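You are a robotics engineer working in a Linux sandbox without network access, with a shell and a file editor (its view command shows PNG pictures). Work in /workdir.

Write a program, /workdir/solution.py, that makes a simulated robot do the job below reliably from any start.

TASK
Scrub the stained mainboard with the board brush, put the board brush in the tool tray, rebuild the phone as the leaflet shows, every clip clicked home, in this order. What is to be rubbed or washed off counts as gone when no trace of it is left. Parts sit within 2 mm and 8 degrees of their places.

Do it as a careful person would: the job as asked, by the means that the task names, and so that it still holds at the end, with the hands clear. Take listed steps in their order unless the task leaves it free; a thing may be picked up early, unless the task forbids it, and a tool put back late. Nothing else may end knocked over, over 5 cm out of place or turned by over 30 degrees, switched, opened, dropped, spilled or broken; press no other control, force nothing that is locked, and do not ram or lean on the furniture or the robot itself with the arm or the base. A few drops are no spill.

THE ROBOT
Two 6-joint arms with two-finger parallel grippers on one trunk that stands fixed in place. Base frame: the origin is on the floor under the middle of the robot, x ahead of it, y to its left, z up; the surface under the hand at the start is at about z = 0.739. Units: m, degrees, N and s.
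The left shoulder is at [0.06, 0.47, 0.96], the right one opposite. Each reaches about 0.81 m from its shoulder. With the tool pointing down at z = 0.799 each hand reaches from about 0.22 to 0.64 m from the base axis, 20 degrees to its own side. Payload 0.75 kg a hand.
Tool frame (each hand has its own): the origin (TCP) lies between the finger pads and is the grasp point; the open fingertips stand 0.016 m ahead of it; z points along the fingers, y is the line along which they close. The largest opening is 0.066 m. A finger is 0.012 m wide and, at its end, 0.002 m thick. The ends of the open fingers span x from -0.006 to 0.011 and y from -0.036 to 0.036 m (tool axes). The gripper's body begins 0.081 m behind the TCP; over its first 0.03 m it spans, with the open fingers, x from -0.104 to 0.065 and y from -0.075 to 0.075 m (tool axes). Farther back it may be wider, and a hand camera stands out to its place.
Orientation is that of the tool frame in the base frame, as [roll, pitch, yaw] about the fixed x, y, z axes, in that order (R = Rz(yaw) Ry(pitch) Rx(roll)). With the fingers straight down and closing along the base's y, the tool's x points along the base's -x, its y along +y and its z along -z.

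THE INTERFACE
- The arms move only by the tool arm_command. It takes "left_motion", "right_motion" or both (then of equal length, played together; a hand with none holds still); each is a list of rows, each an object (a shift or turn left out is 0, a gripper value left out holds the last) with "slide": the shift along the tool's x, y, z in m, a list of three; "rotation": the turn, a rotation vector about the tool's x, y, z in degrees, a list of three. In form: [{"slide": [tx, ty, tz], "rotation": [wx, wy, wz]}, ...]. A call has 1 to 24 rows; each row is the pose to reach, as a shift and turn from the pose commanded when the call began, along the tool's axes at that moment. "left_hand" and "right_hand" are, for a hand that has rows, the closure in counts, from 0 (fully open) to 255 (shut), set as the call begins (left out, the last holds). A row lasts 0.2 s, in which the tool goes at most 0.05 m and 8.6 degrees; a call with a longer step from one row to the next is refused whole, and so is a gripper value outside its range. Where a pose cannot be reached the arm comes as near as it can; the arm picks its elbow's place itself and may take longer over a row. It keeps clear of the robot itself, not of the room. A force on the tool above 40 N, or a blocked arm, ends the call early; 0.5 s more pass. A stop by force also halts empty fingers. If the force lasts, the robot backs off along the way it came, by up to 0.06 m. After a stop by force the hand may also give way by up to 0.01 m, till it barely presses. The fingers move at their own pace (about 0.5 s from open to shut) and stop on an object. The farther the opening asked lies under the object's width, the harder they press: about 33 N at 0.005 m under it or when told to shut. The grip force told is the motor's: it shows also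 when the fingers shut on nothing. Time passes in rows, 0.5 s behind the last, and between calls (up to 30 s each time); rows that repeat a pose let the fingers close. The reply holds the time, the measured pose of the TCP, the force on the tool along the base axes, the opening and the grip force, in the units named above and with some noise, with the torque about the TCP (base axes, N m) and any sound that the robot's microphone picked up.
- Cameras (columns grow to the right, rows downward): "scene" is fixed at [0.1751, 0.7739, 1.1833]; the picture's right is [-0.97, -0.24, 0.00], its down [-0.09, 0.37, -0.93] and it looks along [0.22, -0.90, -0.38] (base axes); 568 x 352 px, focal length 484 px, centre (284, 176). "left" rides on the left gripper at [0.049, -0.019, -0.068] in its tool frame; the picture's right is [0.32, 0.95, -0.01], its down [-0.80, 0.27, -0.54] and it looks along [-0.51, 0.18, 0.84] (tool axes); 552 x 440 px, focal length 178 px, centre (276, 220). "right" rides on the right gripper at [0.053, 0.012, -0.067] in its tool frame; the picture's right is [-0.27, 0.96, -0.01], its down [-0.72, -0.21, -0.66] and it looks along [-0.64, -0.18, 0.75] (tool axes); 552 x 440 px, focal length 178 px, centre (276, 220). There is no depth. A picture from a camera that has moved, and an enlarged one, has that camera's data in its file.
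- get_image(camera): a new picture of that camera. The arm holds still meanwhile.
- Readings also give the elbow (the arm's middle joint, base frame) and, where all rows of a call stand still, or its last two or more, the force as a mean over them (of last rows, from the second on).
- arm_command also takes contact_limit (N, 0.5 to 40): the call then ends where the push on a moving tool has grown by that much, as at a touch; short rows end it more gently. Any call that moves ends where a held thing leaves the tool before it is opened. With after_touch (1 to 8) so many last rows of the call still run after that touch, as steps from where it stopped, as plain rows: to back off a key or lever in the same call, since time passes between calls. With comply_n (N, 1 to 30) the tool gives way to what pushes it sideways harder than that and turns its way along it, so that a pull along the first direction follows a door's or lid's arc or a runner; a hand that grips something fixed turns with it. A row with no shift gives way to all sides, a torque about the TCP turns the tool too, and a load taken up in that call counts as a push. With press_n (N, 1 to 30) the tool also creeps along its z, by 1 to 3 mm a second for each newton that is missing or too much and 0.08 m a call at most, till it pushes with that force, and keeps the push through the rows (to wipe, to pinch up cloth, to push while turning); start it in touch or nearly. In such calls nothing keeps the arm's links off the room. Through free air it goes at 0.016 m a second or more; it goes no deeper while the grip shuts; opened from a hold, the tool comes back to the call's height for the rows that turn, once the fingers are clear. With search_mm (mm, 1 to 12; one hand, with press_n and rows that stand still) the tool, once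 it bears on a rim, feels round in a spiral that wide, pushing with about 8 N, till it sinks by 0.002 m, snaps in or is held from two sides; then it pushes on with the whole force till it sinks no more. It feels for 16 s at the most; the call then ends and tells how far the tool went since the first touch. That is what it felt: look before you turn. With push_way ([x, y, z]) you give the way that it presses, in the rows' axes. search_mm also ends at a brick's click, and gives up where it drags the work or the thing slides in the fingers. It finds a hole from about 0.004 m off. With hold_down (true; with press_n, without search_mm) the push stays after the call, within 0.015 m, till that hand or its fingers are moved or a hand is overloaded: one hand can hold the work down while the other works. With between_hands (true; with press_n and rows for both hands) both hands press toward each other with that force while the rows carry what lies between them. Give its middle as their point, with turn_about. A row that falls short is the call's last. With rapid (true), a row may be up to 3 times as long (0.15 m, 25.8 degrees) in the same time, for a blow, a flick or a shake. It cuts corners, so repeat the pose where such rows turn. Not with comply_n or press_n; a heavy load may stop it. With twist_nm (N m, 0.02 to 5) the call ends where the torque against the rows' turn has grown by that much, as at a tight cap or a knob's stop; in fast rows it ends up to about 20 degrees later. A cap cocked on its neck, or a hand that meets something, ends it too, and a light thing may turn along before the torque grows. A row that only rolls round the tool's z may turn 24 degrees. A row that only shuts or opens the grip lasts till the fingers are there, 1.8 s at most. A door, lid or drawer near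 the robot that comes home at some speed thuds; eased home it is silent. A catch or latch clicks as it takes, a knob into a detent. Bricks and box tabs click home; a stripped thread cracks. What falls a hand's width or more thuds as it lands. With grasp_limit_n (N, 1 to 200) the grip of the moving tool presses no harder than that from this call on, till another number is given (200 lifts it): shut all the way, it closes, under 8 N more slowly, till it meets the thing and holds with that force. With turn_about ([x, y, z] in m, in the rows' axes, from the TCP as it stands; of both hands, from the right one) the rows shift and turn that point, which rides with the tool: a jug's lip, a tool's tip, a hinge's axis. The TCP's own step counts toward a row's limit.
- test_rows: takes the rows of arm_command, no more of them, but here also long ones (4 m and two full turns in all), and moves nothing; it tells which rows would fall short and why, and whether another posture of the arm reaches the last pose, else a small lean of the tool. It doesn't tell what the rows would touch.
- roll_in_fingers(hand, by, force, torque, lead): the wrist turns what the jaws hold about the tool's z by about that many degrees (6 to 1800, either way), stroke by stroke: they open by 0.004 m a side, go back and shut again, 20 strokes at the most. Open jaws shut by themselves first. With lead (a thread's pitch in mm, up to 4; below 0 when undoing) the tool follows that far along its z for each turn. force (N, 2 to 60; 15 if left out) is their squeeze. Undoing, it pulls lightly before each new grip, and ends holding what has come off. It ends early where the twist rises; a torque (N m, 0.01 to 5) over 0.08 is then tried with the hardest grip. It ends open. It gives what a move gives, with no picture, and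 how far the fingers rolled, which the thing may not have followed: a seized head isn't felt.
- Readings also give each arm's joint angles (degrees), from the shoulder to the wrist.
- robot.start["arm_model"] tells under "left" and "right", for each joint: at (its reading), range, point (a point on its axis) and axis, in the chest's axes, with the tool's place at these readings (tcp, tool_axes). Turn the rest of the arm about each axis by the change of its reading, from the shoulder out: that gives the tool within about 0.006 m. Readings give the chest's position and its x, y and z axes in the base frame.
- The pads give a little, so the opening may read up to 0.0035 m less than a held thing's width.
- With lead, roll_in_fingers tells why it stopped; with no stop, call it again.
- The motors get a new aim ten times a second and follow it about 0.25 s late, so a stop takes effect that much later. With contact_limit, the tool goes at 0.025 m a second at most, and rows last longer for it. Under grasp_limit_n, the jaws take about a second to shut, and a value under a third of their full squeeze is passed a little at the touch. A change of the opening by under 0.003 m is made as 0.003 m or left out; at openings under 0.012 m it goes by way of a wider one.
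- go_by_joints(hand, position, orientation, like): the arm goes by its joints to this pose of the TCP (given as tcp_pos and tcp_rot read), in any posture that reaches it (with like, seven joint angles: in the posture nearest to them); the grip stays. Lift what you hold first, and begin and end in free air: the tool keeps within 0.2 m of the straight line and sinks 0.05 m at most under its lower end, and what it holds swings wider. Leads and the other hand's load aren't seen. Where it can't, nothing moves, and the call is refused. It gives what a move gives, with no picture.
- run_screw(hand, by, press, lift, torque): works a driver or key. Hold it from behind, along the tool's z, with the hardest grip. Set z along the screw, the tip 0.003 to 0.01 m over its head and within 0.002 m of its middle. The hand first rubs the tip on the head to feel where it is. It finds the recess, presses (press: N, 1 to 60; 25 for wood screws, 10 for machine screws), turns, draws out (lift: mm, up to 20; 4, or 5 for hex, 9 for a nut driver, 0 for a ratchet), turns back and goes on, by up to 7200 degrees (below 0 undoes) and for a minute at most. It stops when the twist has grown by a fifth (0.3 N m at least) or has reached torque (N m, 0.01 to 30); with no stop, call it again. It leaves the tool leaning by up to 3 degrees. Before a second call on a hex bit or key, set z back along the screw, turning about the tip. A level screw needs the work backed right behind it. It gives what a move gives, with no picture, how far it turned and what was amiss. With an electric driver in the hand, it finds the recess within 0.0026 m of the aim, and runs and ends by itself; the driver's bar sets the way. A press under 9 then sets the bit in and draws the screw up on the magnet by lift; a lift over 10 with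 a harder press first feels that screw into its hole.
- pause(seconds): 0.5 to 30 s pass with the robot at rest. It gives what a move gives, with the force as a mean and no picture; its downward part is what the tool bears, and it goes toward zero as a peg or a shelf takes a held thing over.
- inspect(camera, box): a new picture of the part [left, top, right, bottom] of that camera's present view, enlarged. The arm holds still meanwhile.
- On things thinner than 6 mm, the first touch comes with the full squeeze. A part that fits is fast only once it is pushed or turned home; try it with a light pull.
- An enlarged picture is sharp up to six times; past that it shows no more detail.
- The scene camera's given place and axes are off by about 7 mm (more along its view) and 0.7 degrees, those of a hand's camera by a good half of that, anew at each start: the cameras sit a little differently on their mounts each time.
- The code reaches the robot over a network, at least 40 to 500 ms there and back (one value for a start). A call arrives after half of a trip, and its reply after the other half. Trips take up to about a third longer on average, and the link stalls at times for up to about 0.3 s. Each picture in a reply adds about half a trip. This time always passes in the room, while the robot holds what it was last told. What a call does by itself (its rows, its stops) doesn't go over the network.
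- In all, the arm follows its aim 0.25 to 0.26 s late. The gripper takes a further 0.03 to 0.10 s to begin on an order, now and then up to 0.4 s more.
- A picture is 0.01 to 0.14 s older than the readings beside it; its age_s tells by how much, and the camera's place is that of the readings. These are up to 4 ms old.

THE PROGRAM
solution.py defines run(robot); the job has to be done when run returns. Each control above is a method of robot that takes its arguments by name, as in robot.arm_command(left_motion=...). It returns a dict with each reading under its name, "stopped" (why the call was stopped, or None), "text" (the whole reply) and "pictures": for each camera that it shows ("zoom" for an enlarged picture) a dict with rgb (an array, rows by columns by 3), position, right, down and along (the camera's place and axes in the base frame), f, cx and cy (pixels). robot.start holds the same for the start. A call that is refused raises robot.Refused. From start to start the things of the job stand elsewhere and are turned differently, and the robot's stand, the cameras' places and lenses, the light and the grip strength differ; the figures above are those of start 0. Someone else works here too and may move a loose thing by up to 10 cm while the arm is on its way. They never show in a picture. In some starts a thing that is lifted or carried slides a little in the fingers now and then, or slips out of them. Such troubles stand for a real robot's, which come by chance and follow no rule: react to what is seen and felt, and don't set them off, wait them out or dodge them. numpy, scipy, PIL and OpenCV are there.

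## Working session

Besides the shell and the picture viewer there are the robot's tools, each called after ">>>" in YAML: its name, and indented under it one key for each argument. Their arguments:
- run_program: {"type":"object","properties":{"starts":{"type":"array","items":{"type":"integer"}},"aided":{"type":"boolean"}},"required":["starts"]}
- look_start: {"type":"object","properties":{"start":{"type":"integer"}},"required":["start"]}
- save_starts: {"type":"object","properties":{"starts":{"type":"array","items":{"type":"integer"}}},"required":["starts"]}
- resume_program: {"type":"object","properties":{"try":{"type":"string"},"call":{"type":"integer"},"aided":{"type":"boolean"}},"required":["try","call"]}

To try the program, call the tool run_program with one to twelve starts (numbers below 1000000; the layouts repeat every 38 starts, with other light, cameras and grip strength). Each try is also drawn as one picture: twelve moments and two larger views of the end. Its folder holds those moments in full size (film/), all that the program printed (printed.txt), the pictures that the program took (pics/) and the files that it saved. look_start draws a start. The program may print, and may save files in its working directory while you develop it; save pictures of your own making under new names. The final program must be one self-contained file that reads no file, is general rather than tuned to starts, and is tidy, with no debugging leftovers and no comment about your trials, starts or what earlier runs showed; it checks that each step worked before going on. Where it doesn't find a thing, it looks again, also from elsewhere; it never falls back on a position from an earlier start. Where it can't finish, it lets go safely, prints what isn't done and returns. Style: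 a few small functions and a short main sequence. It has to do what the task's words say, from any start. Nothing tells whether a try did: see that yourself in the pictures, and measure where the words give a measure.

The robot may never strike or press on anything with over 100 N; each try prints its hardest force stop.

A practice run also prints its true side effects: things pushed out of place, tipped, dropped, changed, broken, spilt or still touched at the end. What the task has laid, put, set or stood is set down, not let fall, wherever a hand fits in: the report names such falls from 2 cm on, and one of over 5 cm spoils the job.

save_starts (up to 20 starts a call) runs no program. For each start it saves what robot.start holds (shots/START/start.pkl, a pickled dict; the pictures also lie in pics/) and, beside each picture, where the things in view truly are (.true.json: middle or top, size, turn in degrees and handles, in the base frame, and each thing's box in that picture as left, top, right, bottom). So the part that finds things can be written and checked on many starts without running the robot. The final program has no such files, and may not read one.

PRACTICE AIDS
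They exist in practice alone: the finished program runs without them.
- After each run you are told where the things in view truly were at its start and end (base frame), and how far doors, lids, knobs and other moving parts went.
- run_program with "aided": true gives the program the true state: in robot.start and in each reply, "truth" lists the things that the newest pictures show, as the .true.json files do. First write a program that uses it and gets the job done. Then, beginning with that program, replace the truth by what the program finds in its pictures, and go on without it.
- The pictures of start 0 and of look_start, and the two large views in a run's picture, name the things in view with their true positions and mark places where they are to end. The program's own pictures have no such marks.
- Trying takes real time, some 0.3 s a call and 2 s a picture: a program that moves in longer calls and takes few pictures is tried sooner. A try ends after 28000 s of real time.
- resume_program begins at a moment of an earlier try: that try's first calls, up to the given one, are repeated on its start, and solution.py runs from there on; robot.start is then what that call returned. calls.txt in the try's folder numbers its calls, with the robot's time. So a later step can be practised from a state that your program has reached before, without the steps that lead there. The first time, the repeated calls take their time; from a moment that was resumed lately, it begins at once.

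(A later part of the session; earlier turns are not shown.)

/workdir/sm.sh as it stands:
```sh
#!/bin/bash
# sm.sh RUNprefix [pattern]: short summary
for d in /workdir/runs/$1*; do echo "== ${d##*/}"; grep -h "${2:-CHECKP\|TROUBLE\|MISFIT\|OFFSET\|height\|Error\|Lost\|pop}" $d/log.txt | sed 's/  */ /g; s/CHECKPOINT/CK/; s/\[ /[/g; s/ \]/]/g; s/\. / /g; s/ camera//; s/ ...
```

```bash
cd /workdir && cat src/h_bench.py src/i_job.py
```

```text
# --------------------------------------------------------------- the bench

class Scan:
    """A sharp picture of a square of the table from high above, kept to be searched."""

    def __init__(self, arm, aim, height=290, turn=0):
        aim, self.half = np.r_[aim[:2], arm.belief.table + POST], 0.43 * (height + 85)
        travel(arm, overlook(arm, aim, height, turn), opening=66)
        self.plane = pose(aim - self.half / 5 * unit(arm.tool[:3, 0] * [1, 1, 0]))
        arm.snap()
        for corner in box(self.half, self.half):
            arm.snap(apply(self.plane, [*corner, 0]), 1.3 * self.half)
        self.view, eye = arm.sight()[0].flattened(inv(arm.eye) @ self.plane, self.half + 35, 0.7)
        self.eye = arm.eye @ eye
        self.spots = self.survey(1.6).spots(8)
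        DEBUG.scan(self, arm)

    def survey(self, cell, spot=None):
        plane, half = (inv(self.eye) @ self.plane, self.half + 30 * cell) if spot is None else (spot, 16)
        return Survey(self.view, plane, half, cell, TRAY_WHITE)

    def find(self, thing):
        """Where a thing may lie, as (likeness, pose)."""
        shape, lies = thing.shape, thing.lies(1.6)
        if shape.radius < 12:
            found = [max((self.survey(0.7, spot).find(shape, yaws, 1, attitude)[0] for attitude, yaws in lies[:2]), key=first)
                     for spot in self.spots]
        else:
            found = self.survey(np.clip(shape.radius / 30, 1.2, 2)).find(shape, lies[0][1], 2)
        return [(likeness, self.eye @ T) for likeness, T in found]


def candidates(scans, thing, passed):
    """Points where the scans suggest a thing, the likeliest first, but none near the points passed."""
    points = []
    for likeness, T in sorted((found for scan in scans for found in scan.find(thing)), key=first, reverse=True):
        if all(norm((T[:3, 3] - point)[:2]) > 12 for point in points + passed):
            points.append(apply(T, thing.shape.face * Z))
    return points


class Bench:
    """The two arms and what they know of the things before them."""

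    def __init__(self, robot):
        self.belief = Belief(739)
        self.arms, self.arm = [Arm(robot, self.belief, side) for side in ("left", "right")], None
        self.phone, self.parts = Thing("phone frame", Shape(JIG_TOP + FRAME)), phone_parts()
        self.brush = Item("board brush", 1, HEAD_GRIP, 11, 5)
        self.brush.roughness = np.array([1.5, 0.7, 1.5, 8, 1, 0.7])
        self.scans, self.emptied, self.room = [], [], None

    @property
    def clicks(self):
        return sum(arm.clicks for arm in self.arms)

    def use(self, arm):
        """Make this the working arm, and take the other one out of its way."""
        if arm is not self.arm:
            if self.arm:
                self.arm.go(aloft(self.arm, self.arm.tool), in_reach(self.arm, aloft(self.arm, self.arm.tool, 130), 60))
            self.arm = None
            for each in sorted(self.arms, key=lambda a: a is arm):
                each.swing(hand_pose([330, (0.6 if each is arm else 0.85) * SHOULDER[each.side][1], 930], 0))
            self.arm = arm
        return arm

    def arm_for(self, point):
        spans = [norm((point - SHOULDER[arm.side])[:2]) for arm in self.arms]
        return self.use(self.arm if self.arm and spans[self.arms.index(self.arm)] < 640 else self.arms[np.argmin(spans)])

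    def find_phone(self, arm):
        for aim in ((440, -50), (420, -250), (420, 150)):
            for likeness, T in Scan(arm, aim).find(self.phone):
                DEBUG.say("phone?", likeness, as_vector(T))
                self.belief.put(self.phone, raised(T, self.belief.table + JIG - T[2, 3]), [30, 30, 0, .02, .02, 5])
                travel(arm, overlook(arm, T[:3, 3], 160))
                if look(arm, self.phone, least=0.55, within=40, yaws=np.add.outer([0, 180], [-6, -3, 0, 3, 6]).ravel()):
                    return
        raise Trouble("the phone frame is not to be seen")

    def calibrate(self, arm):
        """Learn where the camera sits from its view of the fingers, and the joints' errors from views of the phone."""
        travel(arm, overlook(arm, np.r_[330, 0.32 * SHOULDER[arm.side][1], self.belief.table], 90))
        for opening in (66, 33.13, 8.02):
            arm.grip(opening)
            arm.fingers.shape = Fingers(opening - 0.1)
            for side in (-1, 1) if opening > 30 else (0,):
                arm.snap(apply(arm.tool, TIP + [0, side * opening / 2, -5]), 45)
            arm.see(arm.fingers)
        good = 0
        for distance, turn, lean in 2 * [(120, 0, 10), (85, 70, 0), (65, -60, 15), (55, 0, 35), (60, 0, -10)]:
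            travel(arm, overlook(arm, self.phone.pose[:3, 3], distance if good else 120, turn, lean), opening=66)
            for x in (-45, 45):
                arm.snap(apply(self.phone.pose, x * X), 120)
            good += arm.see(self.phone, 0.55, within=40) > 0
            if good == 5:
                return
        raise Trouble(f"the {arm.side} camera does not make out the phone frame")

    def survey(self, turn=0):
        """Scan the whole bench."""
        self.scans, self.emptied = [], []
        for arm in sorted(self.arms, key=lambda a: a is not self.arm):
            inner, outer = self.phone.pose[1, 3] + ([130, 380] if arm.side == "left" else [-110, -290])
            for aim in ((290, inner), (460, inner), (630, inner), (610, outer), (440, outer), (270, outer)):
                self.scans.append(Scan(self.use(arm), aim, turn=turn))

    def get_bearings(self):
        self.find_phone(self.use(self.arms[1]))
        for arm in self.arms[::-1]:
            self.calibrate(self.use(arm))
            arm.fence = self.phone.pose[1, 3] - 420
            DEBUG.say("cal", self.belief.state[arm.slot], self.belief.table, as_vector(self.phone.pose))
        self.phone.shape = Shape(FRAME)
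        self.survey()
        self.stops(self.brush)

    # finding things

    def leads(self, item):
        """Points at which to look for an item, and whether they have to be checked from high up first."""
        if item.pose is None:
            yield from ((point, True) for point in candidates(self.scans, item, self.emptied)[:5])
        else:
            last = item.middle
            yield last, False
            for turn in (0, 70):
                scan = Scan(self.arm_for(last), last, 240, turn)
                yield from ((point, True) for point in candidates([scan], item, [])[:3])
        for turn in (50, -50):
            self.survey(turn)
            yield from ((point, True) for point in candidates(self.scans, item, [])[:7])
            item.loose = True

    def inspect(self, item, point, height):
        """Look at a point from two sides. Gives the score and the pose of the item there, and the sights."""
        arm, sights = self.arm_for(point), []
        for side in (-17, 17):
            travel(arm, viewpoint(arm, overlook(arm, point, height), point, side), opening=66)
            arm.snap(point, 2 * item.shape.radius + 65)
            sights.append(arm.sight())
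        score, T = recognise(item, sights, point, 20)
        DEBUG.inspected(self, item, point, height, score, T, sights)
        doubtful = item.small and score > 0.8 and (score < 1.2 or tilt(T) > 20)
        rivals = [part for part in self.parts if doubtful and part.small and part is not item]
        if not -8 < T[2, 3] - self.belief.table < 40 or any(recognise(rival, sights, T[:3, 3], 3)[0] > score for rival in rivals):
            score = 0
        return score, T, sights

    def locate(self, item):
        """Find an item and measure how it lies."""
        for point, doubtful in self.leads(item):
            for height in [280] * doubtful + [45 + item.shape.radius]:
                score, T, sights = self.inspect(item, point, height)
                point = apply(T, item.shape.face * Z)
                if score < (0.85 if height == 280 else 1.1):
                    break
            else:
                flat = tilt(T) < 20 and np.ptp(apply(T, item.shape.corners())[:, 2]) < 1 + item.shape.radius / 20
                self.belief.put(item, level(T) if flat else T, [1.5, 1.5, 1.5, *[0.2 if flat else 3] * 2, 2])
                item.clutter = Clutter(item, sights)
                self.emptied.append(point)
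                return
        raise Lost(f"the {item.name} is nowhere to be seen")

    def find_tool_tray(self):
        """The pose of the floor of the long green tray, and its length and width."""
        for shift in ((-170, -170), (-170, -270), (-170, -50), (-70, -170), (-170, 150), (0, -300)):
            aim = np.maximum(self.phone.pose[:3, 3] + [*shift, 0], [280, -np.inf, 0])
            scan = Scan(self.arm_for(aim), aim, 330, heading(aim - SHOULDER[self.arm.side]))
            red, green, blue = cv2.split(np.log(scan.survey(1).image))
            mask = cv2.morphologyEx(np.uint8((green > red + 0.3) & (green > blue + 0.15)), cv2.MORPH_OPEN, np.ones((3, 3)))
            for contour in cv2.findContours(mask, cv2.RETR_EXTERNAL, cv2.CHAIN_APPROX_SIMPLE)[0]:
                centre, size, yaw = cv2.minAreaRect(contour)
                if 195 < max(size) < 280 and 45 < min(size) < 90:
                    centre = apply(scan.plane, [*np.subtract(centre, len(mask) / 2), TRAY - POST])
                    DEBUG.say("tray", centre, np.round(size), round(yaw), )
                    return pose(centre, (yaw + 90 * (size[1] > size[0])) * Z), np.array([max(size), min(size)])
        raise Lost("the tool tray is nowhere to be seen")

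    def stops(self, item):
        """Level poses of an item on bare table, which is told by the colour around the jig."""
        if not self.arm.load:
            aim = self.phone.pose[:3, 3] * [0.75, 0.4, 0]
            scan = Scan(self.arm, aim, 330, heading(aim - SHOULDER[self.arm.side]))
            survey = scan.survey(3)
            hue = np.log(cv2.GaussianBlur(survey.image, (0, 0), 0.7)) @ [[1, 0, 0], [-1, 1, 0.25], [0, -1, 0]]
            self.grid = np.diag([1 / 3, 1 / 3, 1, 1]) @ pose(np.full(3, 1.5 * len(hue))) @ inv(scan.plane)
            rim = self.cells(apply(self.phone.pose, np.c_[disc(2) * [135, 95], np.zeros(32)]), hue)
            bare = norm(hue - np.median(hue[rim][survey.shown[rim]], 0), axis=2) < 0.13
            bare &= survey.shown & ((features(survey.image)[..., 2:] ** 2).sum(2) < 0.3)
            self.room = 3 * cv2.distanceTransform(np.uint8(bare), cv2.DIST_L2, 3)
            DEBUG.room(survey.image, self.room)
        yaws = range(0, 360 // item.fold, 15)
        places = np.array([pose([x, y, self.belief.table], yaw * Z) for x in np.arange(260, self.phone.pose[0, 3] + 30, 20)
                           for y in range(-260, 261, 20)
                           if self.room[self.cells(np.array([x, y, 0]), self.room)] > 25 for yaw in yaws]).reshape(-1, 4, 4)
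        places = places[self.room[self.cells(spread(places, item.shape.hull[::4]), self.room)].min(1) > 12]
        return np.random.default_rng(len(self.emptied)).permutation(places)[:240]

    def cells(self, points, image):
        cells = apply(self.grid, points).astype(int).clip(0, len(image) - 1)
        return cells[..., 1], cells[..., 0]


# ----------------------------------------------------------------- the job

TRIES = 6
MISHAPS = Trouble, ValueError, IndexError, cv2.error     # the last three come of pictures that show too little


def take(bench, item, goals):
    """Get an item that has been located into a hand that can bring it to one of the goals. Gives that carry."""
    for _ in range(10):
        if tilt(item.pose) > 12:
            carry, direct = plan_turn(bench, item, bench.stops(item)), False
        else:
            carry = plan_carry(bench, item, goals)
            if carry.cost > 3:
                carry = plan_carry(bench, item, goals, bench.stops(item))
            direct = carry.goal < len(goals)
        if carry.arm is None:
            raise Trouble(f"no arm can carry the {item.name} to its place")
        DEBUG.say("plan", item.name, carry.arm.side, "direct" if direct else "STOP", np.round(hand_angles(carry.start)),
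                  np.round(hand_angles(carry.end)), carry.width, "cost %.1f" % carry.cost)
        bench.use(carry.arm)
        if pick(item, carry) and direct:
            check_load(carry.arm)
            return carry
        if direct:
            raise Trouble(f"the {item.name} sits askew in the fingers")
        set_down(carry.arm, carry.end, bench.belief.table)
        bench.locate(item)
    raise Trouble(f"the {item.name} does not come to lie the right way")


def recover(bench):
    """After a step that failed: get the working hand empty and into free air."""
    arm = bench.arm
    if arm is None:
        return
    item = arm.load
    if item and arm.opening > 2 and "left the tool" not in str(arm.reply["stopped"]):
        arm.rise(8)
        arm.swing(in_reach(arm, aloft(arm, arm.tool), 30))
        ends = bench.stops(item) @ inv(level(item.place)) @ arm.tool
        cost = effort(bench, ends)[bench.arms.index(arm)]
        for k in np.argsort(cost)[:np.isfinite(cost).sum()]:
            if route(arm, arm.tool, aloft(arm, ends[k])):
                return set_down(arm, ends[k], bench.belief.table)
    if item:
        arm.load = None
        bench.belief.put(item, raised(item.place, bench.belief.table + TRAY - item.foot), np.full(6, 10))
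    arm.grip(min(66, arm.opening + 6))
    arm.rise(max(10, bench.belief.table + 60 - arm.tip[2]), pace=8)
    arm.swing(in_reach(arm, raised(arm.tool, 10), 30))


def persist(bench, step, *arguments):
    """Try a step till it works."""
    for attempt in range(TRIES):
        try:
            if attempt:
                recover(bench)
            return step(bench, *arguments)
        except MISHAPS as trouble:
            DEBUG.trouble(trouble)
            if attempt == TRIES - 1:
                raise


def stains(arm, board, T):
    """Look at the board past the brush from two sides. Gives the points of it that are brown."""
    points = []
    for side in (-30, 30):
        travel(arm, viewpoint(arm, T, apply(board.pose, BOARD_MIDDLE), side))
        if look(arm, board, within=8, hiding=[arm.load]):
            image, shown = top_view(arm.view, inv(arm.eye) @ board.pose @ pose(2.5 * Z), 33, 0.5)
            red, green, blue = cv2.split(np.log(image))
            grid = np.dstack(np.meshgrid(*2 * [np.arange(-33, 33, 0.5)]))
            open_board = np.all([board.shape.label(grid + shift) == 1 for shift in disc(3)[::4]], 0)
            brown = shown & open_board & (green > blue + 0.3) & (abs(red - green - 0.17) < 0.22)
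            points.append(grid[cv2.blur(np.float32(brown), (5, 5)) > 0.5])
    DEBUG.say("stains", [len(p) for p in points])
    if not points:
        raise Trouble(f"the {board.name} is not where it was")
    return np.concatenate(points)


def scrub(bench, board):
    """Brush the board till no stain shows, and lay the brush back."""
    brush = bench.brush
    bench.locate(board)
    middle = apply(board.pose, BOARD_MIDDLE)
    yaw = heading(min((middle - shoulder for shoulder in SHOULDER.values()), key=norm))
    bench.locate(brush)
    carry = take(bench, brush, [pose(middle, yaw * Z) @ inv(BRISTLES)])
    stains(carry.arm, board, carry.end)
    spot, width = BOARD_MIDDLE, 26
    for _ in range(4):
        rub(carry.arm, pose(apply(board.pose, spot), yaw * Z), width)
        left = stains(carry.arm, board, carry.end)
        if not len(left):
            return set_down(carry.arm, carry.start, bench.belief.table)
        spot, width = np.r_[left.mean(0), spot[2]], 14
    raise Trouble(f"the stain does not come off the {board.name}")


def stow(bench, brush):
    """Put the brush in the tool tray."""
    brush.grips, brush.waist = HANDLE_GRIPS, 8
    tray, _ = bench.find_tool_tray()
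    bench.locate(brush)
    carry = take(bench, brush, [tray @ pose(y * Y, yaw * Z) for y in (-5, 0, 5) for yaw in (0, 180)])
    set_down(carry.arm, carry.end, tray[2, 3])
    tray, size = bench.find_tool_tray()
    bench.locate(brush)
    if (abs(apply(inv(tray) @ brush.pose, brush.shape.corners())) > [*size / 2, 8]).any():
        raise Trouble(f"the {brush.name} does not lie in the tool tray")


def lay_finger_on(bench, part):
    """Touch a part in the phone. Gives how much higher it feels than it will be when it is home."""
    arm, T, opening = plan_touch(bench, part)
    aim = tied(T, bench.phone)
    examine(bench.use(arm), bench.phone, T, [part], spare=2)
    height = touch(arm, aim(), opening)
    DEBUG.say("touch", arm.side, arm.tip - apply(aim(), TIP), "height %.2f" % height)
    return height


def settle(bench, part):
    """Slide a part that lies about its seat into it and press it, till it looks right and has clicked or lies low."""
    radius, pressed, slips = part.shape.radius, False, 0
    for attempt in range(9):
        clicked = part.clip and bench.clicks > part.clicks_before
        if clicked and not part.thin:
            return
        error = misfit(bench.arm, bench.phone, part)
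        if error is None or slips == 2:
            part.laid = clicked
            raise Trouble(f"the {part.name} is not at its seat")
        askew = max(norm(error[:2]) / 1.15, norm(error[3:5]) / (2 + 60 / radius), abs(error[5]) / 4)
        if clicked and askew < 1.5 + 0.1 * attempt:
            return
        if askew > 3 + radius / 8:
            break
        height = lay_finger_on(bench, part)
        arm, home = bench.arm, not part.clip and max(askew, height / (0.45 + radius / 100)) < 1 + attempt / 12
        if height < -1.5:
            home, slips = False, slips + 1
        elif not home and (askew > 1 or pressed and (norm(error[:2]) > 0.5 or not part.clip)):
            way = part.pose[:3, :2] @ (np.radians([error[4], -error[3]]) * radius / 2 - error[:2])
            arm.drag(unit(way * [1, 1, 0]) * (norm(error[:2]) + (0 if part.thin and part.clip else 0.7)), -error[5])
            pressed = False
        elif not home:
            press(arm, 30 if part.clip else 20 if part.small else 10)
            pressed = True
        arm.rise(12, pace=5)
        if home:
            return
    part.stuck = not (part.clip and bench.clicks > part.clicks_before)
    raise Trouble(f"the {part.name} does not go home")


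def install(bench, part):
    """Put a part in the phone. One that lies about its seat already is only taken out if it is stuck there."""
    phone = bench.phone
    if part.clicks_before is None:
        part.clicks_before = bench.clicks
    if not part.laid:
        bench.locate(part)
    if part.stuck or not part.laid:
        part.laid = part.stuck = False
        carry = take(bench, part, [phone.pose @ seat for seat in part.seats])
        lay_in(carry.arm, phone, part.seats[carry.goal])
        part.laid = True
    settle(bench, part)
    part.loose = False
    phone.shape = Shape(phone.shape.prisms + moved(part.shape.prisms, part.nearest_seat(inv(phone.pose) @ part.pose)))


def steps(bench):
    """The job, as what each step is called, its function and what that is about."""
    board = next(part for part in bench.parts if "mainboard" in part.name)
    return ([("looking over the bench", Bench.get_bearings), (f"scrubbing the {board.name}", scrub, board),
             (f"putting away the {bench.brush.name}", stow, bench.brush)]
            + [(f"fitting the {part.name}", install, part) for part in bench.parts])


def run(robot):
    bench = Bench(robot)
    to_do = steps(bench)
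    try:
        while to_do:
            persist(bench, *to_do[0][1:])
            to_do.pop(0)
        print("The job is done.")
    except (Lost, *MISHAPS) as mishap:
        print(f"Giving up, as {mishap}. Not done: {', '.join(step[0] for step in to_do)}.")
    with suppress(*MISHAPS):
        persist(bench, recover)
        bench.use(None)
```

```bash
cd /workdir && cat src/z_debug.py x10.py x_common.py | cut -c1-220
```

```text
import pickle, time, re, os
np.set_printoptions(precision=2, suppress=True, linewidth=200)


def draw_fit(view, shape, T, T0=None, size=300, label=''):
    P = shape.edges(inv(T)[:3, 3])[0]
    C = apply(T, P); P = P[view.clear(C)]; C = apply(T, P)
    best = None
    for f, c, im in view.pictures:
        u = C[:, :2] / C[:, 2:] * f + c
        ok = ((u > 0) & (u < im.shape[1::-1])).all(1)
        if best is None or ok.sum() * f > best[0]: best = (ok.sum() * f, f, c, im, u[ok])
    _, f, c, im, u = best
    lo, hi = (u.min(0), u.max(0)) if len(u) else (np.zeros(2), np.array(im.shape[1::-1]))
    w = min(max((hi - lo).max() * 1.15 + 40, 60), 552); k = size / w; o = (lo + hi) / 2 - w / 2
    out = cv2.warpAffine(np.uint8(255 * ((im[..., ::-1] - 12).clip(0, 255) / 255) ** .75), np.c_[np.eye(2) * k, -o * k], (size, size), flags=cv2.INTER_CUBIC)
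    for TT, col, st in ((T0, (0, 0, 255), 4), (T, (0, 255, 0), 1)):
        if TT is None: continue
        C = apply(TT, P[::st])
        for x, y in np.round((C[:, :2] / C[:, 2:] * f + c - o) * k).astype(int):
            if 0 <= x < size and 0 <= y < size: out[y, x] = col
    cv2.putText(out, label, (2, 11), 0, .38, (0, 0, 0), 3); cv2.putText(out, label, (2, 11), 0, .38, (0, 255, 255), 1)
    return out


class DEBUG:
    n = 0; npic = 0; calls = 0; log = None; txt = None

    @classmethod
    def keep(c, *a):
        if c.log is None: c.log = open('log.pkl', 'wb')
        pickle.dump(a, c.log); c.log.flush()

    @classmethod
    def say(c, *a):
        if c.txt is None: c.txt = open('log.txt', 'w')
        print('[%d %ds]' % (c.calls, getattr(c, 'time', 0)), *a, file=c.txt, flush=True)

    @classmethod
    def trouble(c, t):
        import traceback
        c.say('TROUBLE', t if isinstance(t, Trouble) else traceback.format_exc()[-700:])

    @classmethod
    def picture(c, arm, p):
        c.npic += 1
        arm.view.ids = getattr(arm.view, 'ids', []) + [c.npic]
        c.keep('pic', c.npic, p['f'], p['cx'], p['cy'], cv2.imencode('.jpg', p['rgb'][..., ::-1], [cv2.IMWRITE_JPEG_QUALITY, 95])[1], arm.side, arm.q, arm.eye, arm.mount, arm.opening, arm.belief.table, arm.belief.state[a

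    @classmethod
    def fit(c, arm, view, thing, T, S, move, quality, surprise):
        c.n += 1
        c.say('  fit', c.n, 'pic', c.npic, arm.side[0], thing.name, 'held' if thing.hand else '', 'q %.2f s %.1f' % (quality, surprise), move, 'sd', np.sqrt(np.diag(S)))
        im = draw_fit(view, thing.shape, T @ nudge(move), T, label='%d %s q%.2f s%.1f' % (c.n, thing.name, quality, surprise))
        c.keep('fit', c.n, thing.name, view.ids, view.screens, T, S, move, quality, surprise, cv2.imencode('.png', im)[1], arm.side, arm.q, bool(thing.hand))

    @classmethod
    def guess(c, thing, likeness, qualities, T):
        c.guesses = getattr(c, 'guesses', [])[-20:] + [(round(float(likeness), 2), np.array(qualities), round(tilt(T)), T[:3, 3])]

    @classmethod
    def scan(c, scan, arm):
        c.keep('scan', c.calls, arm.view.ids, arm.view.screens, arm.eye, scan.plane, scan.half)

    @classmethod
    def room(c, image, room):
        im = np.uint8((image[..., ::-1] - 12).clip(0, 255)); im[room == 0, 1] //= 2; im[room > 25, 0] = 255
        cv2.imwrite('room%d.png' % c.calls, im.transpose(1, 0, 2)[::-1, ::-1])

    @classmethod
    def tpose(c, n):
        t = c.truth[n]; return pose(np.r_[t['centre'][:2], t['foot_top_z'][0]] * 1000, t['yaw'] * Z)

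    @classmethod
    def rel(c, n):
        if n not in c.truth: return ()
        return np.round(as_vector(inv(c.tpose('phone frame')) @ c.tpose(n))[[0, 1, 2, 5]], 1), 'tilt', c.truth[n]['tilt']

    @classmethod
    def inspected(c, bench, item, point, height, score, T, sights):
        c.n += 1; t = c.truth.get(item.name)
        c.say('INSPECT', c.n, item.name, 'h%d' % height, 'score %.2f' % score, 'like', c.guesses[-1][0], np.round(T[:3, 3] - bench.belief.table * Z, 1), 'off %.0f' % norm((T[:3, 3] - point)[:2]), 'tilt %.0f yaw %.0f' % (
              *(('true', np.round(np.array(t['centre'][:2]) * 1000), t['tilt'], t['yaw']) if t else ()))
        im = np.hstack([draw_fit(v, item.shape, inv(e) @ T, None, 150, '%d %s %.2f' % (c.n, item.name[:12], score)) for v, e in sights])
        c.keep('fit', c.n, item.name, [v.ids for v, e in sights], [v.screens for v, e in sights], [e for v, e in sights], point, T, score, 0, cv2.imencode('.png', np.vstack([im, 0 * im]))[1], bench.arm.side, bench.arm.q,

    @classmethod
    def misfit(c, arm, part, seat, sights, quality, T, colour=0):
        c.n += 1
        c.say('MISFIT', c.n, part.name, 'q %.2f c %.2f' % (quality, colour), np.round(as_vector(inv(pose(seat[:3, 3])) @ T @ inv(seat) @ pose(seat[:3, 3])), 1), *c.rel(part.name))
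        im = [draw_fit(v, part.shape, inv(e) @ T, inv(e) @ seat, 150, '%d %s %.2f' % (c.n, part.name[:12], quality)) for v, e in sights]
        im = np.vstack([np.hstack(im[:2]), np.hstack([im[2], 0 * im[2]])])
        c.keep('fit', c.n, part.name, [v.ids for v, e in sights], [v.screens for v, e in sights], [e for v, e in sights], seat, T, quality, 0, cv2.imencode('.png', im)[1], arm.side, arm.q, 'misfit')

    @classmethod
    def move(c, arm):
        r = arm.reply
        c.keep('move', c.calls, arm.side, arm.command, arm.q, arm.force, arm.tool, r['time_s'], r[arm.side + '_moment'], arm.opening, arm.squeeze); c.time = r['time_s']
        extra = [l for l in r['text'].split('\n') if not re.match(r'(time_s|left_|right_|chest|stops so far|left joints allow|right joints allow)', l) and l.strip()]
        if r['stopped'] or extra: c.say('  TEXT', extra)

    @classmethod
    def steer(c, arm, attempt, miss, n):
        if attempt == 0: c.trail = []
        u = spin(heading(arm.tip - SHOULDER[arm.side]) * Z)[:3, :3]
        e = np.r_[miss[:3 * n].reshape(-1, 3).mean(0) @ u, miss[3 * n:] @ u]
        c.trail.append((e, arm.q.copy(), arm.command.copy()))

    @classmethod
    def steered(c, arm):
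        c.keep('steer', c.calls, c.trail)
        c.say('  steer', len(c.trail) - 1, 'from', c.trail[0][0], 'to', c.trail[-1][0], 'q', np.round(arm.q))

    @classmethod
    def wrap(c, robot):
        class W:
            start = robot.start; Refused = robot.Refused
            def __getattr__(s, name):
                def f(**k):
                    r = getattr(robot, name)(**k); c.calls += 1
                    if 'truth' in r: c.truth.update({t['name']: t for t in r['truth']})
                    return r
                return f
        c.truth = {t['name']: t for t in robot.start.get('truth', [])}
        return W()

    @classmethod
    def checkpoint(c, state, label):
        def enc(o, seen):
            if type(o).__name__ == 'W': return ('robot',)
            if isinstance(o, Shape): return ('shape', o.prisms)
            if isinstance(o, View): return ('view', [(f, m, np.float16(i)) for f, m, i in o.pictures if f > 5000])
            if isinstance(o, (list, tuple)): return ('list' if isinstance(o, list) else 'tuple', [enc(x, seen) for x in o])
            if isinstance(o, dict): return ('dict', [(enc(k, seen), enc(x, seen)) for k, x in o.items() if k not in ('pictures', 'truth')])
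            if type(o).__name__ in globals() and hasattr(o, '__dict__'):
                if id(o) in seen: return ('ref', id(o))
                seen.add(id(o)); return ('obj', id(o), type(o).__name__, enc(o.__dict__, seen))
            return ('val', o)
        pickle.dump((enc(state, set()), c.calls, c.n, c.npic, c.truth), open('ck%d.pkl' % c.calls, 'wb'))
        c.say('CHECKPOINT', label)

    @classmethod
    def restore(c, robot, path):
        objs = {}
        def dec(e):
            k = e[0]
            if k == 'robot': return robot
            if k == 'shape': return Shape(e[1])
            if k == 'view':
                v = View(); v.pictures = [(f, m, np.float32(i)) for f, m, i in (e[1] if len(e) > 1 else [])]; return v
            if k in ('list', 'tuple'): return (list if k == 'list' else tuple)([dec(x) for x in e[1]])
            if k == 'dict': return {dec(a): dec(b) for a, b in e[1]}
            if k == 'ref': return objs[e[1]]
            if k == 'obj':
                o = objs[e[1]] = object.__new__(globals()[e[2]]); o.__dict__.update(dec(e[3])); return o
            return e[1]
        e, c.calls, c.n, c.npic, c.truth = pickle.load(open(path, 'rb'))
        return dec(e)

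import traceback,glob
def resumed(robot):
    """the checkpoint whose arms stand like the robot's now"""
    for f in sorted(glob.glob('/workdir/runs/%s/ck*.pkl'%RES)):
        if f.endswith('ck%d.pkl'%CALL): return DEBUG.restore(robot,f)
def refresh(b):
    b.belief.lasting=[0,*b.arms[0].slot,*b.arms[1].slot]
    new=phone_parts()
    for p,n in zip(b.parts,new):
        for k,v in n.__dict__.items():
            if k not in ('pose','hand','slot','clutter','misses'): setattr(p,k,v)
def main(robot):
    if robot.start['time_s']>1: b,k0=resumed(robot);refresh(b)
    else: b,k0=Bench(robot),0;b.get_bearings()
    steps=[(scrub,b.parts[5]),(stow,b.brush)]+[(install,p) for p in b.parts]
    for k,(f,p) in list(enumerate(steps))[k0:]:
        DEBUG.checkpoint((b,k),'%d %s cpu %d'%(k,p.name,time.process_time()))
        if k>LAST: return
        try: persist(b,f,p)
        except (Lost,*MISHAPS) as e: say("FAILED",p.name,e);recover(b)
    b.use(None);DEBUG.checkpoint((b,99),'end')
    for p in b.parts: say('END',p.name,*DEBUG.rel(p.name),'want',p.seats[0][:3,3])
def run(robot):
    try: main(DEBUG.wrap(robot))
    except Exception: say(traceback.format_exc()[-900:])

say=DEBUG.say
def tpose(n):
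    t=DEBUG.truth[n];return pose(np.r_[t['centre'][:2],t['foot_top_z'][0]]*1000,t['yaw']*Z)
def rel(n):
    t=DEBUG.truth[n];return np.round(as_vector(inv(tpose('phone frame'))@tpose(n))[[0,1,2,5]],1),'tilt',t['tilt'],'h',round(1000*(t['foot_top_z'][1]-t['foot_top_z'][0]))
```

```bash
cd /workdir && for s in 89 90 96 97; do W=110 ./sm.sh 040_start$s 'FAILED\|TROUBLE'; done | cut -c1-110 | head -90
```

```text
== 040_start89
[613 769s] FAILED board brush the board brush is nowhere to be seen
[1259 1514s] TROUBLE stopped in row 3 (right hand): the held thing left the tool; the commanded pose is now th
[1725 2002s] TROUBLE the wide does not go home
[2275 2668s] TROUBLE the fingers missed the charging board
[2349 2759s] TROUBLE the charging board is not where it was
[2950 3452s] TROUBLE the fingers missed the fingerprint sensor
== 040_start90
[581 729s] TROUBLE the selfie is not at its seat
[1444 1756s] TROUBLE the mainboard is not to be seen in the fingers
[1777 2163s] TROUBLE the charging board is not where it was
[2321 2835s] TROUBLE the board shield is not to be seen in the fingers
[2694 3300s] TROUBLE the back cover is not to be seen in the fingers
[2716 3325s] TROUBLE the back cover is not where it was
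[2752 3373s] TROUBLE the fingers missed the back cover
[2792 3424s] TROUBLE the fingers missed the back cover
[2843 3485s] TROUBLE the fingers missed the back cover
[3003 3680s] TROUBLE the back cover is not at its seat
[3003 3680s] FAILED back cover the back cover is not at its seat
[3049 3741s] TROUBLE the phone frame is not where it was
[3095 3804s] TROUBLE the phone frame is not where it was
[3274 4005s] TROUBLE the phone frame is not where it was
[3320 4069s] TROUBLE the phone frame is not where it was
[3359 4129s] TROUBLE the bezel does not come away freely
[3409 4191s] TROUBLE the phone frame is not where it was
[3409 4191s] FAILED bezel the phone frame is not where it was
== 040_start96
[692 919s] TROUBLE the selfie is not at its seat
[724 971s] TROUBLE stopped in row 4 (left hand): the held thing left the tool; the commanded pose is now the m
[894 1138s] TROUBLE stopped in row 1 (left hand): the force on the tool passed its limit at 40 N (the readings
[1228 1530s] TROUBLE the fingers missed the coin motor
[1274 1581s] TROUBLE the fingers missed the coin motor
[2874 3549s] TROUBLE the back cover is not to be seen in the fingers
[2907 3594s] TROUBLE the fingers missed the back cover
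[2938 3634s] TROUBLE the fingers missed the back cover
[2973 3678s] TROUBLE the fingers missed the back cover
[3003 3720s] TROUBLE the fingers missed the back cover
[3035 3764s] TROUBLE the fingers missed the back cover
[3035 3764s] FAILED back cover the fingers missed the back cover
[3086 3831s] TROUBLE the phone frame is not where it was
[3127 3880s] TROUBLE the phone frame is not where it was
[3170 3936s] TROUBLE the phone frame is not where it was
[3212 3986s] TROUBLE the phone frame is not where it was
[3253 4038s] TROUBLE the phone frame is not where it was
[3293 4088s] TROUBLE the phone frame is not where it was
[3293 4088s] FAILED bezel the phone frame is not where it was
== 040_start97
[218 281s] TROUBLE stopped in row 6 (left hand): the held thing left the tool; the commanded pose is now the m
[365 565s] TROUBLE the board brush is not where it was
[422 645s] TROUBLE stopped in row 6 (right hand): the held thing left the tool; the commanded pose is now the 
[539 806s] TROUBLE Traceback (most recent call last):
[598 890s] TROUBLE the board brush does not lie in the tool tray
[889 1259s] TROUBLE the board brush does not lie in the tool tray
[1210 1676s] TROUBLE the fingers missed the selfie
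[1286 1786s] TROUBLE stopped in row 6 (left hand): the held thing left the tool; the commanded pose is now the
[1393 1945s] TROUBLE stopped in row 3 (left hand): the force on the tool passed its limit at 40 N (the reading
[1444 2016s] TROUBLE stopped in row 3 (right hand): the held thing left the tool; the commanded pose is now th
[1718 2401s] TROUBLE stopped in row 3 (left hand): the held thing left the tool; the commanded pose is now the
[1957 2731s] TROUBLE stopped in row 5 (left hand): the held thing left the tool; the commanded pose is now the
[1957 2731s] FAILED selfie stopped in row 5 (left hand): the held thing left the tool; the commanded pose is n
[1995 2783s] TROUBLE the fingers missed the coin motor
[2146 2976s] TROUBLE the fingers missed the earpiece
[2804 3948s] TROUBLE stopped in row 20 (left hand): the held thing left the tool; the commanded pose is now th
[3237 4591s] TROUBLE the wide does not come to lie the right way
[3629 5182s] TROUBLE the wide does not come to lie the right way
[4023 5762s] TROUBLE the wide does not come to lie the right way
[4441 6378s] TROUBLE the wide does not come to lie the right way
[4863 6986s] TROUBLE the wide does not come to lie the right way
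[4863 6986s] FAILED wide the wide camera does not come to lie the right way
[5298 7654s] TROUBLE the main does not come to lie the right way
[5382 7783s] TROUBLE stopped in row 15 (left hand): the held thing left the tool; the commanded pose is now th
[5587 8089s] TROUBLE stopped in row 17 (left hand): the held thing left the tool; the commanded pose is now th
[5992 8703s] TROUBLE the main does not come to lie the right way
[6150 8943s] TROUBLE the main is not where it was
[6219 9050s] TROUBLE the main is not where it was
[6219 9050s] FAILED main the main camera is not where it was
[6691 9710s] TROUBLE stopped in row 17 (right hand): the held thing left the tool; the commanded pose is now t
[7057 10170s] TROUBLE the fingers missed the board shield
[7200 10373s] TROUBLE stopped in row 7 (right hand): the held thing left the tool; the commanded pose is now t
[7376 10610s] TROUBLE stopped in row 3 (right hand): the held thing left the tool; the commanded pose is now t
[7449 10713s] TROUBLE stopped in row 4 (left hand): the held thing left the tool; the commanded pose is now th
[7691 11035s] TROUBLE the fingers missed the fingerprint sensor
[7727 11086s] TROUBLE stopped in row 4 (left hand): the held thing left the tool; the commanded pose is now th
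[7878 11302s] TROUBLE the fingers missed the back cover
[7912 11349s] TROUBLE the back cover is not where it was
[7996 11465s] TROUBLE the back cover left the tool
[8267 11859s] TROUBLE the back cover is not at its seat
[8588 12322s] TROUBLE the back cover is not at its seat
[8623 12376s] TROUBLE the fingers missed the back cover
[8623 12376s] FAILED back cover the fingers missed the back cover
```

```bash
cd /workdir && for s in 89 112 76; do grep CHECKP runs/040_start$s/log.txt | sed 's/CHECKPOINT//' | tr '\n' ';' | cut -c1-900; echo; done; for d in runs/040*; do echo -n "${d##*_} $(stat -c %y $d/log.txt | cut -c12-16) $(tail -1 $d/log.txt | cut -d']' -f1); "; done; echo; du -sh runs; df -h /workdir | tail -1; nproc; free -m | head -2
```

```text
[173 169s]  0 stained mainboard cpu 25;[274 373s]  1 board brush cpu 47;[616 774s]  2 selfie camera cpu 108;[939 1164s]  3 coin motor cpu 129;[1169 1403s]  4 earpiece cpu 139;[1507 1765s]  5 wide camera cpu 157;[1794 2085s]  6 main camera cpu 179;[1978 2314s]  7 stained mainboard cpu 204;[2070 2422s]  8 loudspeaker cpu 212;[2234 2611s]  9 charging board cpu 222;[2482 2911s]  10 flat battery cpu 243;[2645 3082s]  11 link ribbon cpu 256;[2783 3239s]  12 board shield cpu 267;[2912 3398s]  13 fingerprint sensor cpu 281;[3076 3602s]  14 back cover cpu 289;[3179 3734s]  15 camera bezel cpu 302;[3295 3879s]  end;

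[195 207s]  0 stained mainboard cpu 44;[298 409s]  1 board brush cpu 64;[351 471s]  2 selfie camera cpu 71;[486 612s]  3 coin motor cpu 78;[614 763s]  4 earpiece cpu 86;[711 869s]  5 wide camera cpu 92;[1048 1226s]  6 main camera cpu 122;[1217 1419s]  7 stained mainboard cpu 142;[1361 1561s]  8 loudspeaker cpu 150;[1460 1684s]  9 charging board cpu 157;[1565 1809s]  10 flat battery cpu 168;[1756 2039s]  11 link ribbon cpu 184;[1870 2177s]  12 board shield cpu 194;[2088 2467s]  13 fingerprint sensor cpu 215;[2215 2612s]  14 back cover cpu 222;[2320 2753s]  15 camera bezel cpu 241;[2726 3225s]  end;

[169 163s]  0 stained mainboard cpu 25;[249 320s]  1 board brush cpu 44;[302 383s]  2 selfie camera cpu 51;[434 542s]  3 coin motor cpu 61;[542 662s]  4 earpiece cpu 67;[634 776s]  5 wide camera cpu 74;[795 970s]  6 main camera cpu 95;[923 1125s]  7 stained mainboard cpu 115;[1047 1276s]  8 loudspeaker cpu 124;[1203 1462s]  9 charging board cpu 135;[1455 1763s]  10 flat battery cpu 154;[1566 1889s]  11 link ribbon cpu 165;[1668 2012s]  12 board shield cpu 174;[1769 2147s]  13 fingerprint sensor cpu 188;[2087 2497s]  14 back cover cpu 215;[2672 3209s]  15 camera bezel cpu 257;[2792 3354s]  end;

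start112 16:54 [2726 3225s; start76 16:56 [2792 3354s; start77 17:14 [3397 4125s; start79 17:15 [3315 4604s; start80 17:34 [3833 5602s; start81 18:31 [6429 8587s; start86 17:41 [4725 6035s; start87 17:03 [2913 3809s; start89 17:04 [3295 3879s; start90 17:11 [3418 4205s; start96 17:09 [3303 4103s; start97 19:12 [9151 13096s; 
19G	runs
/dev/vda        252G   21G   61G  26% /
2
               total        used        free      shared  buff/cache   available
Mem:            3984         385        3561          13         308        3599
```

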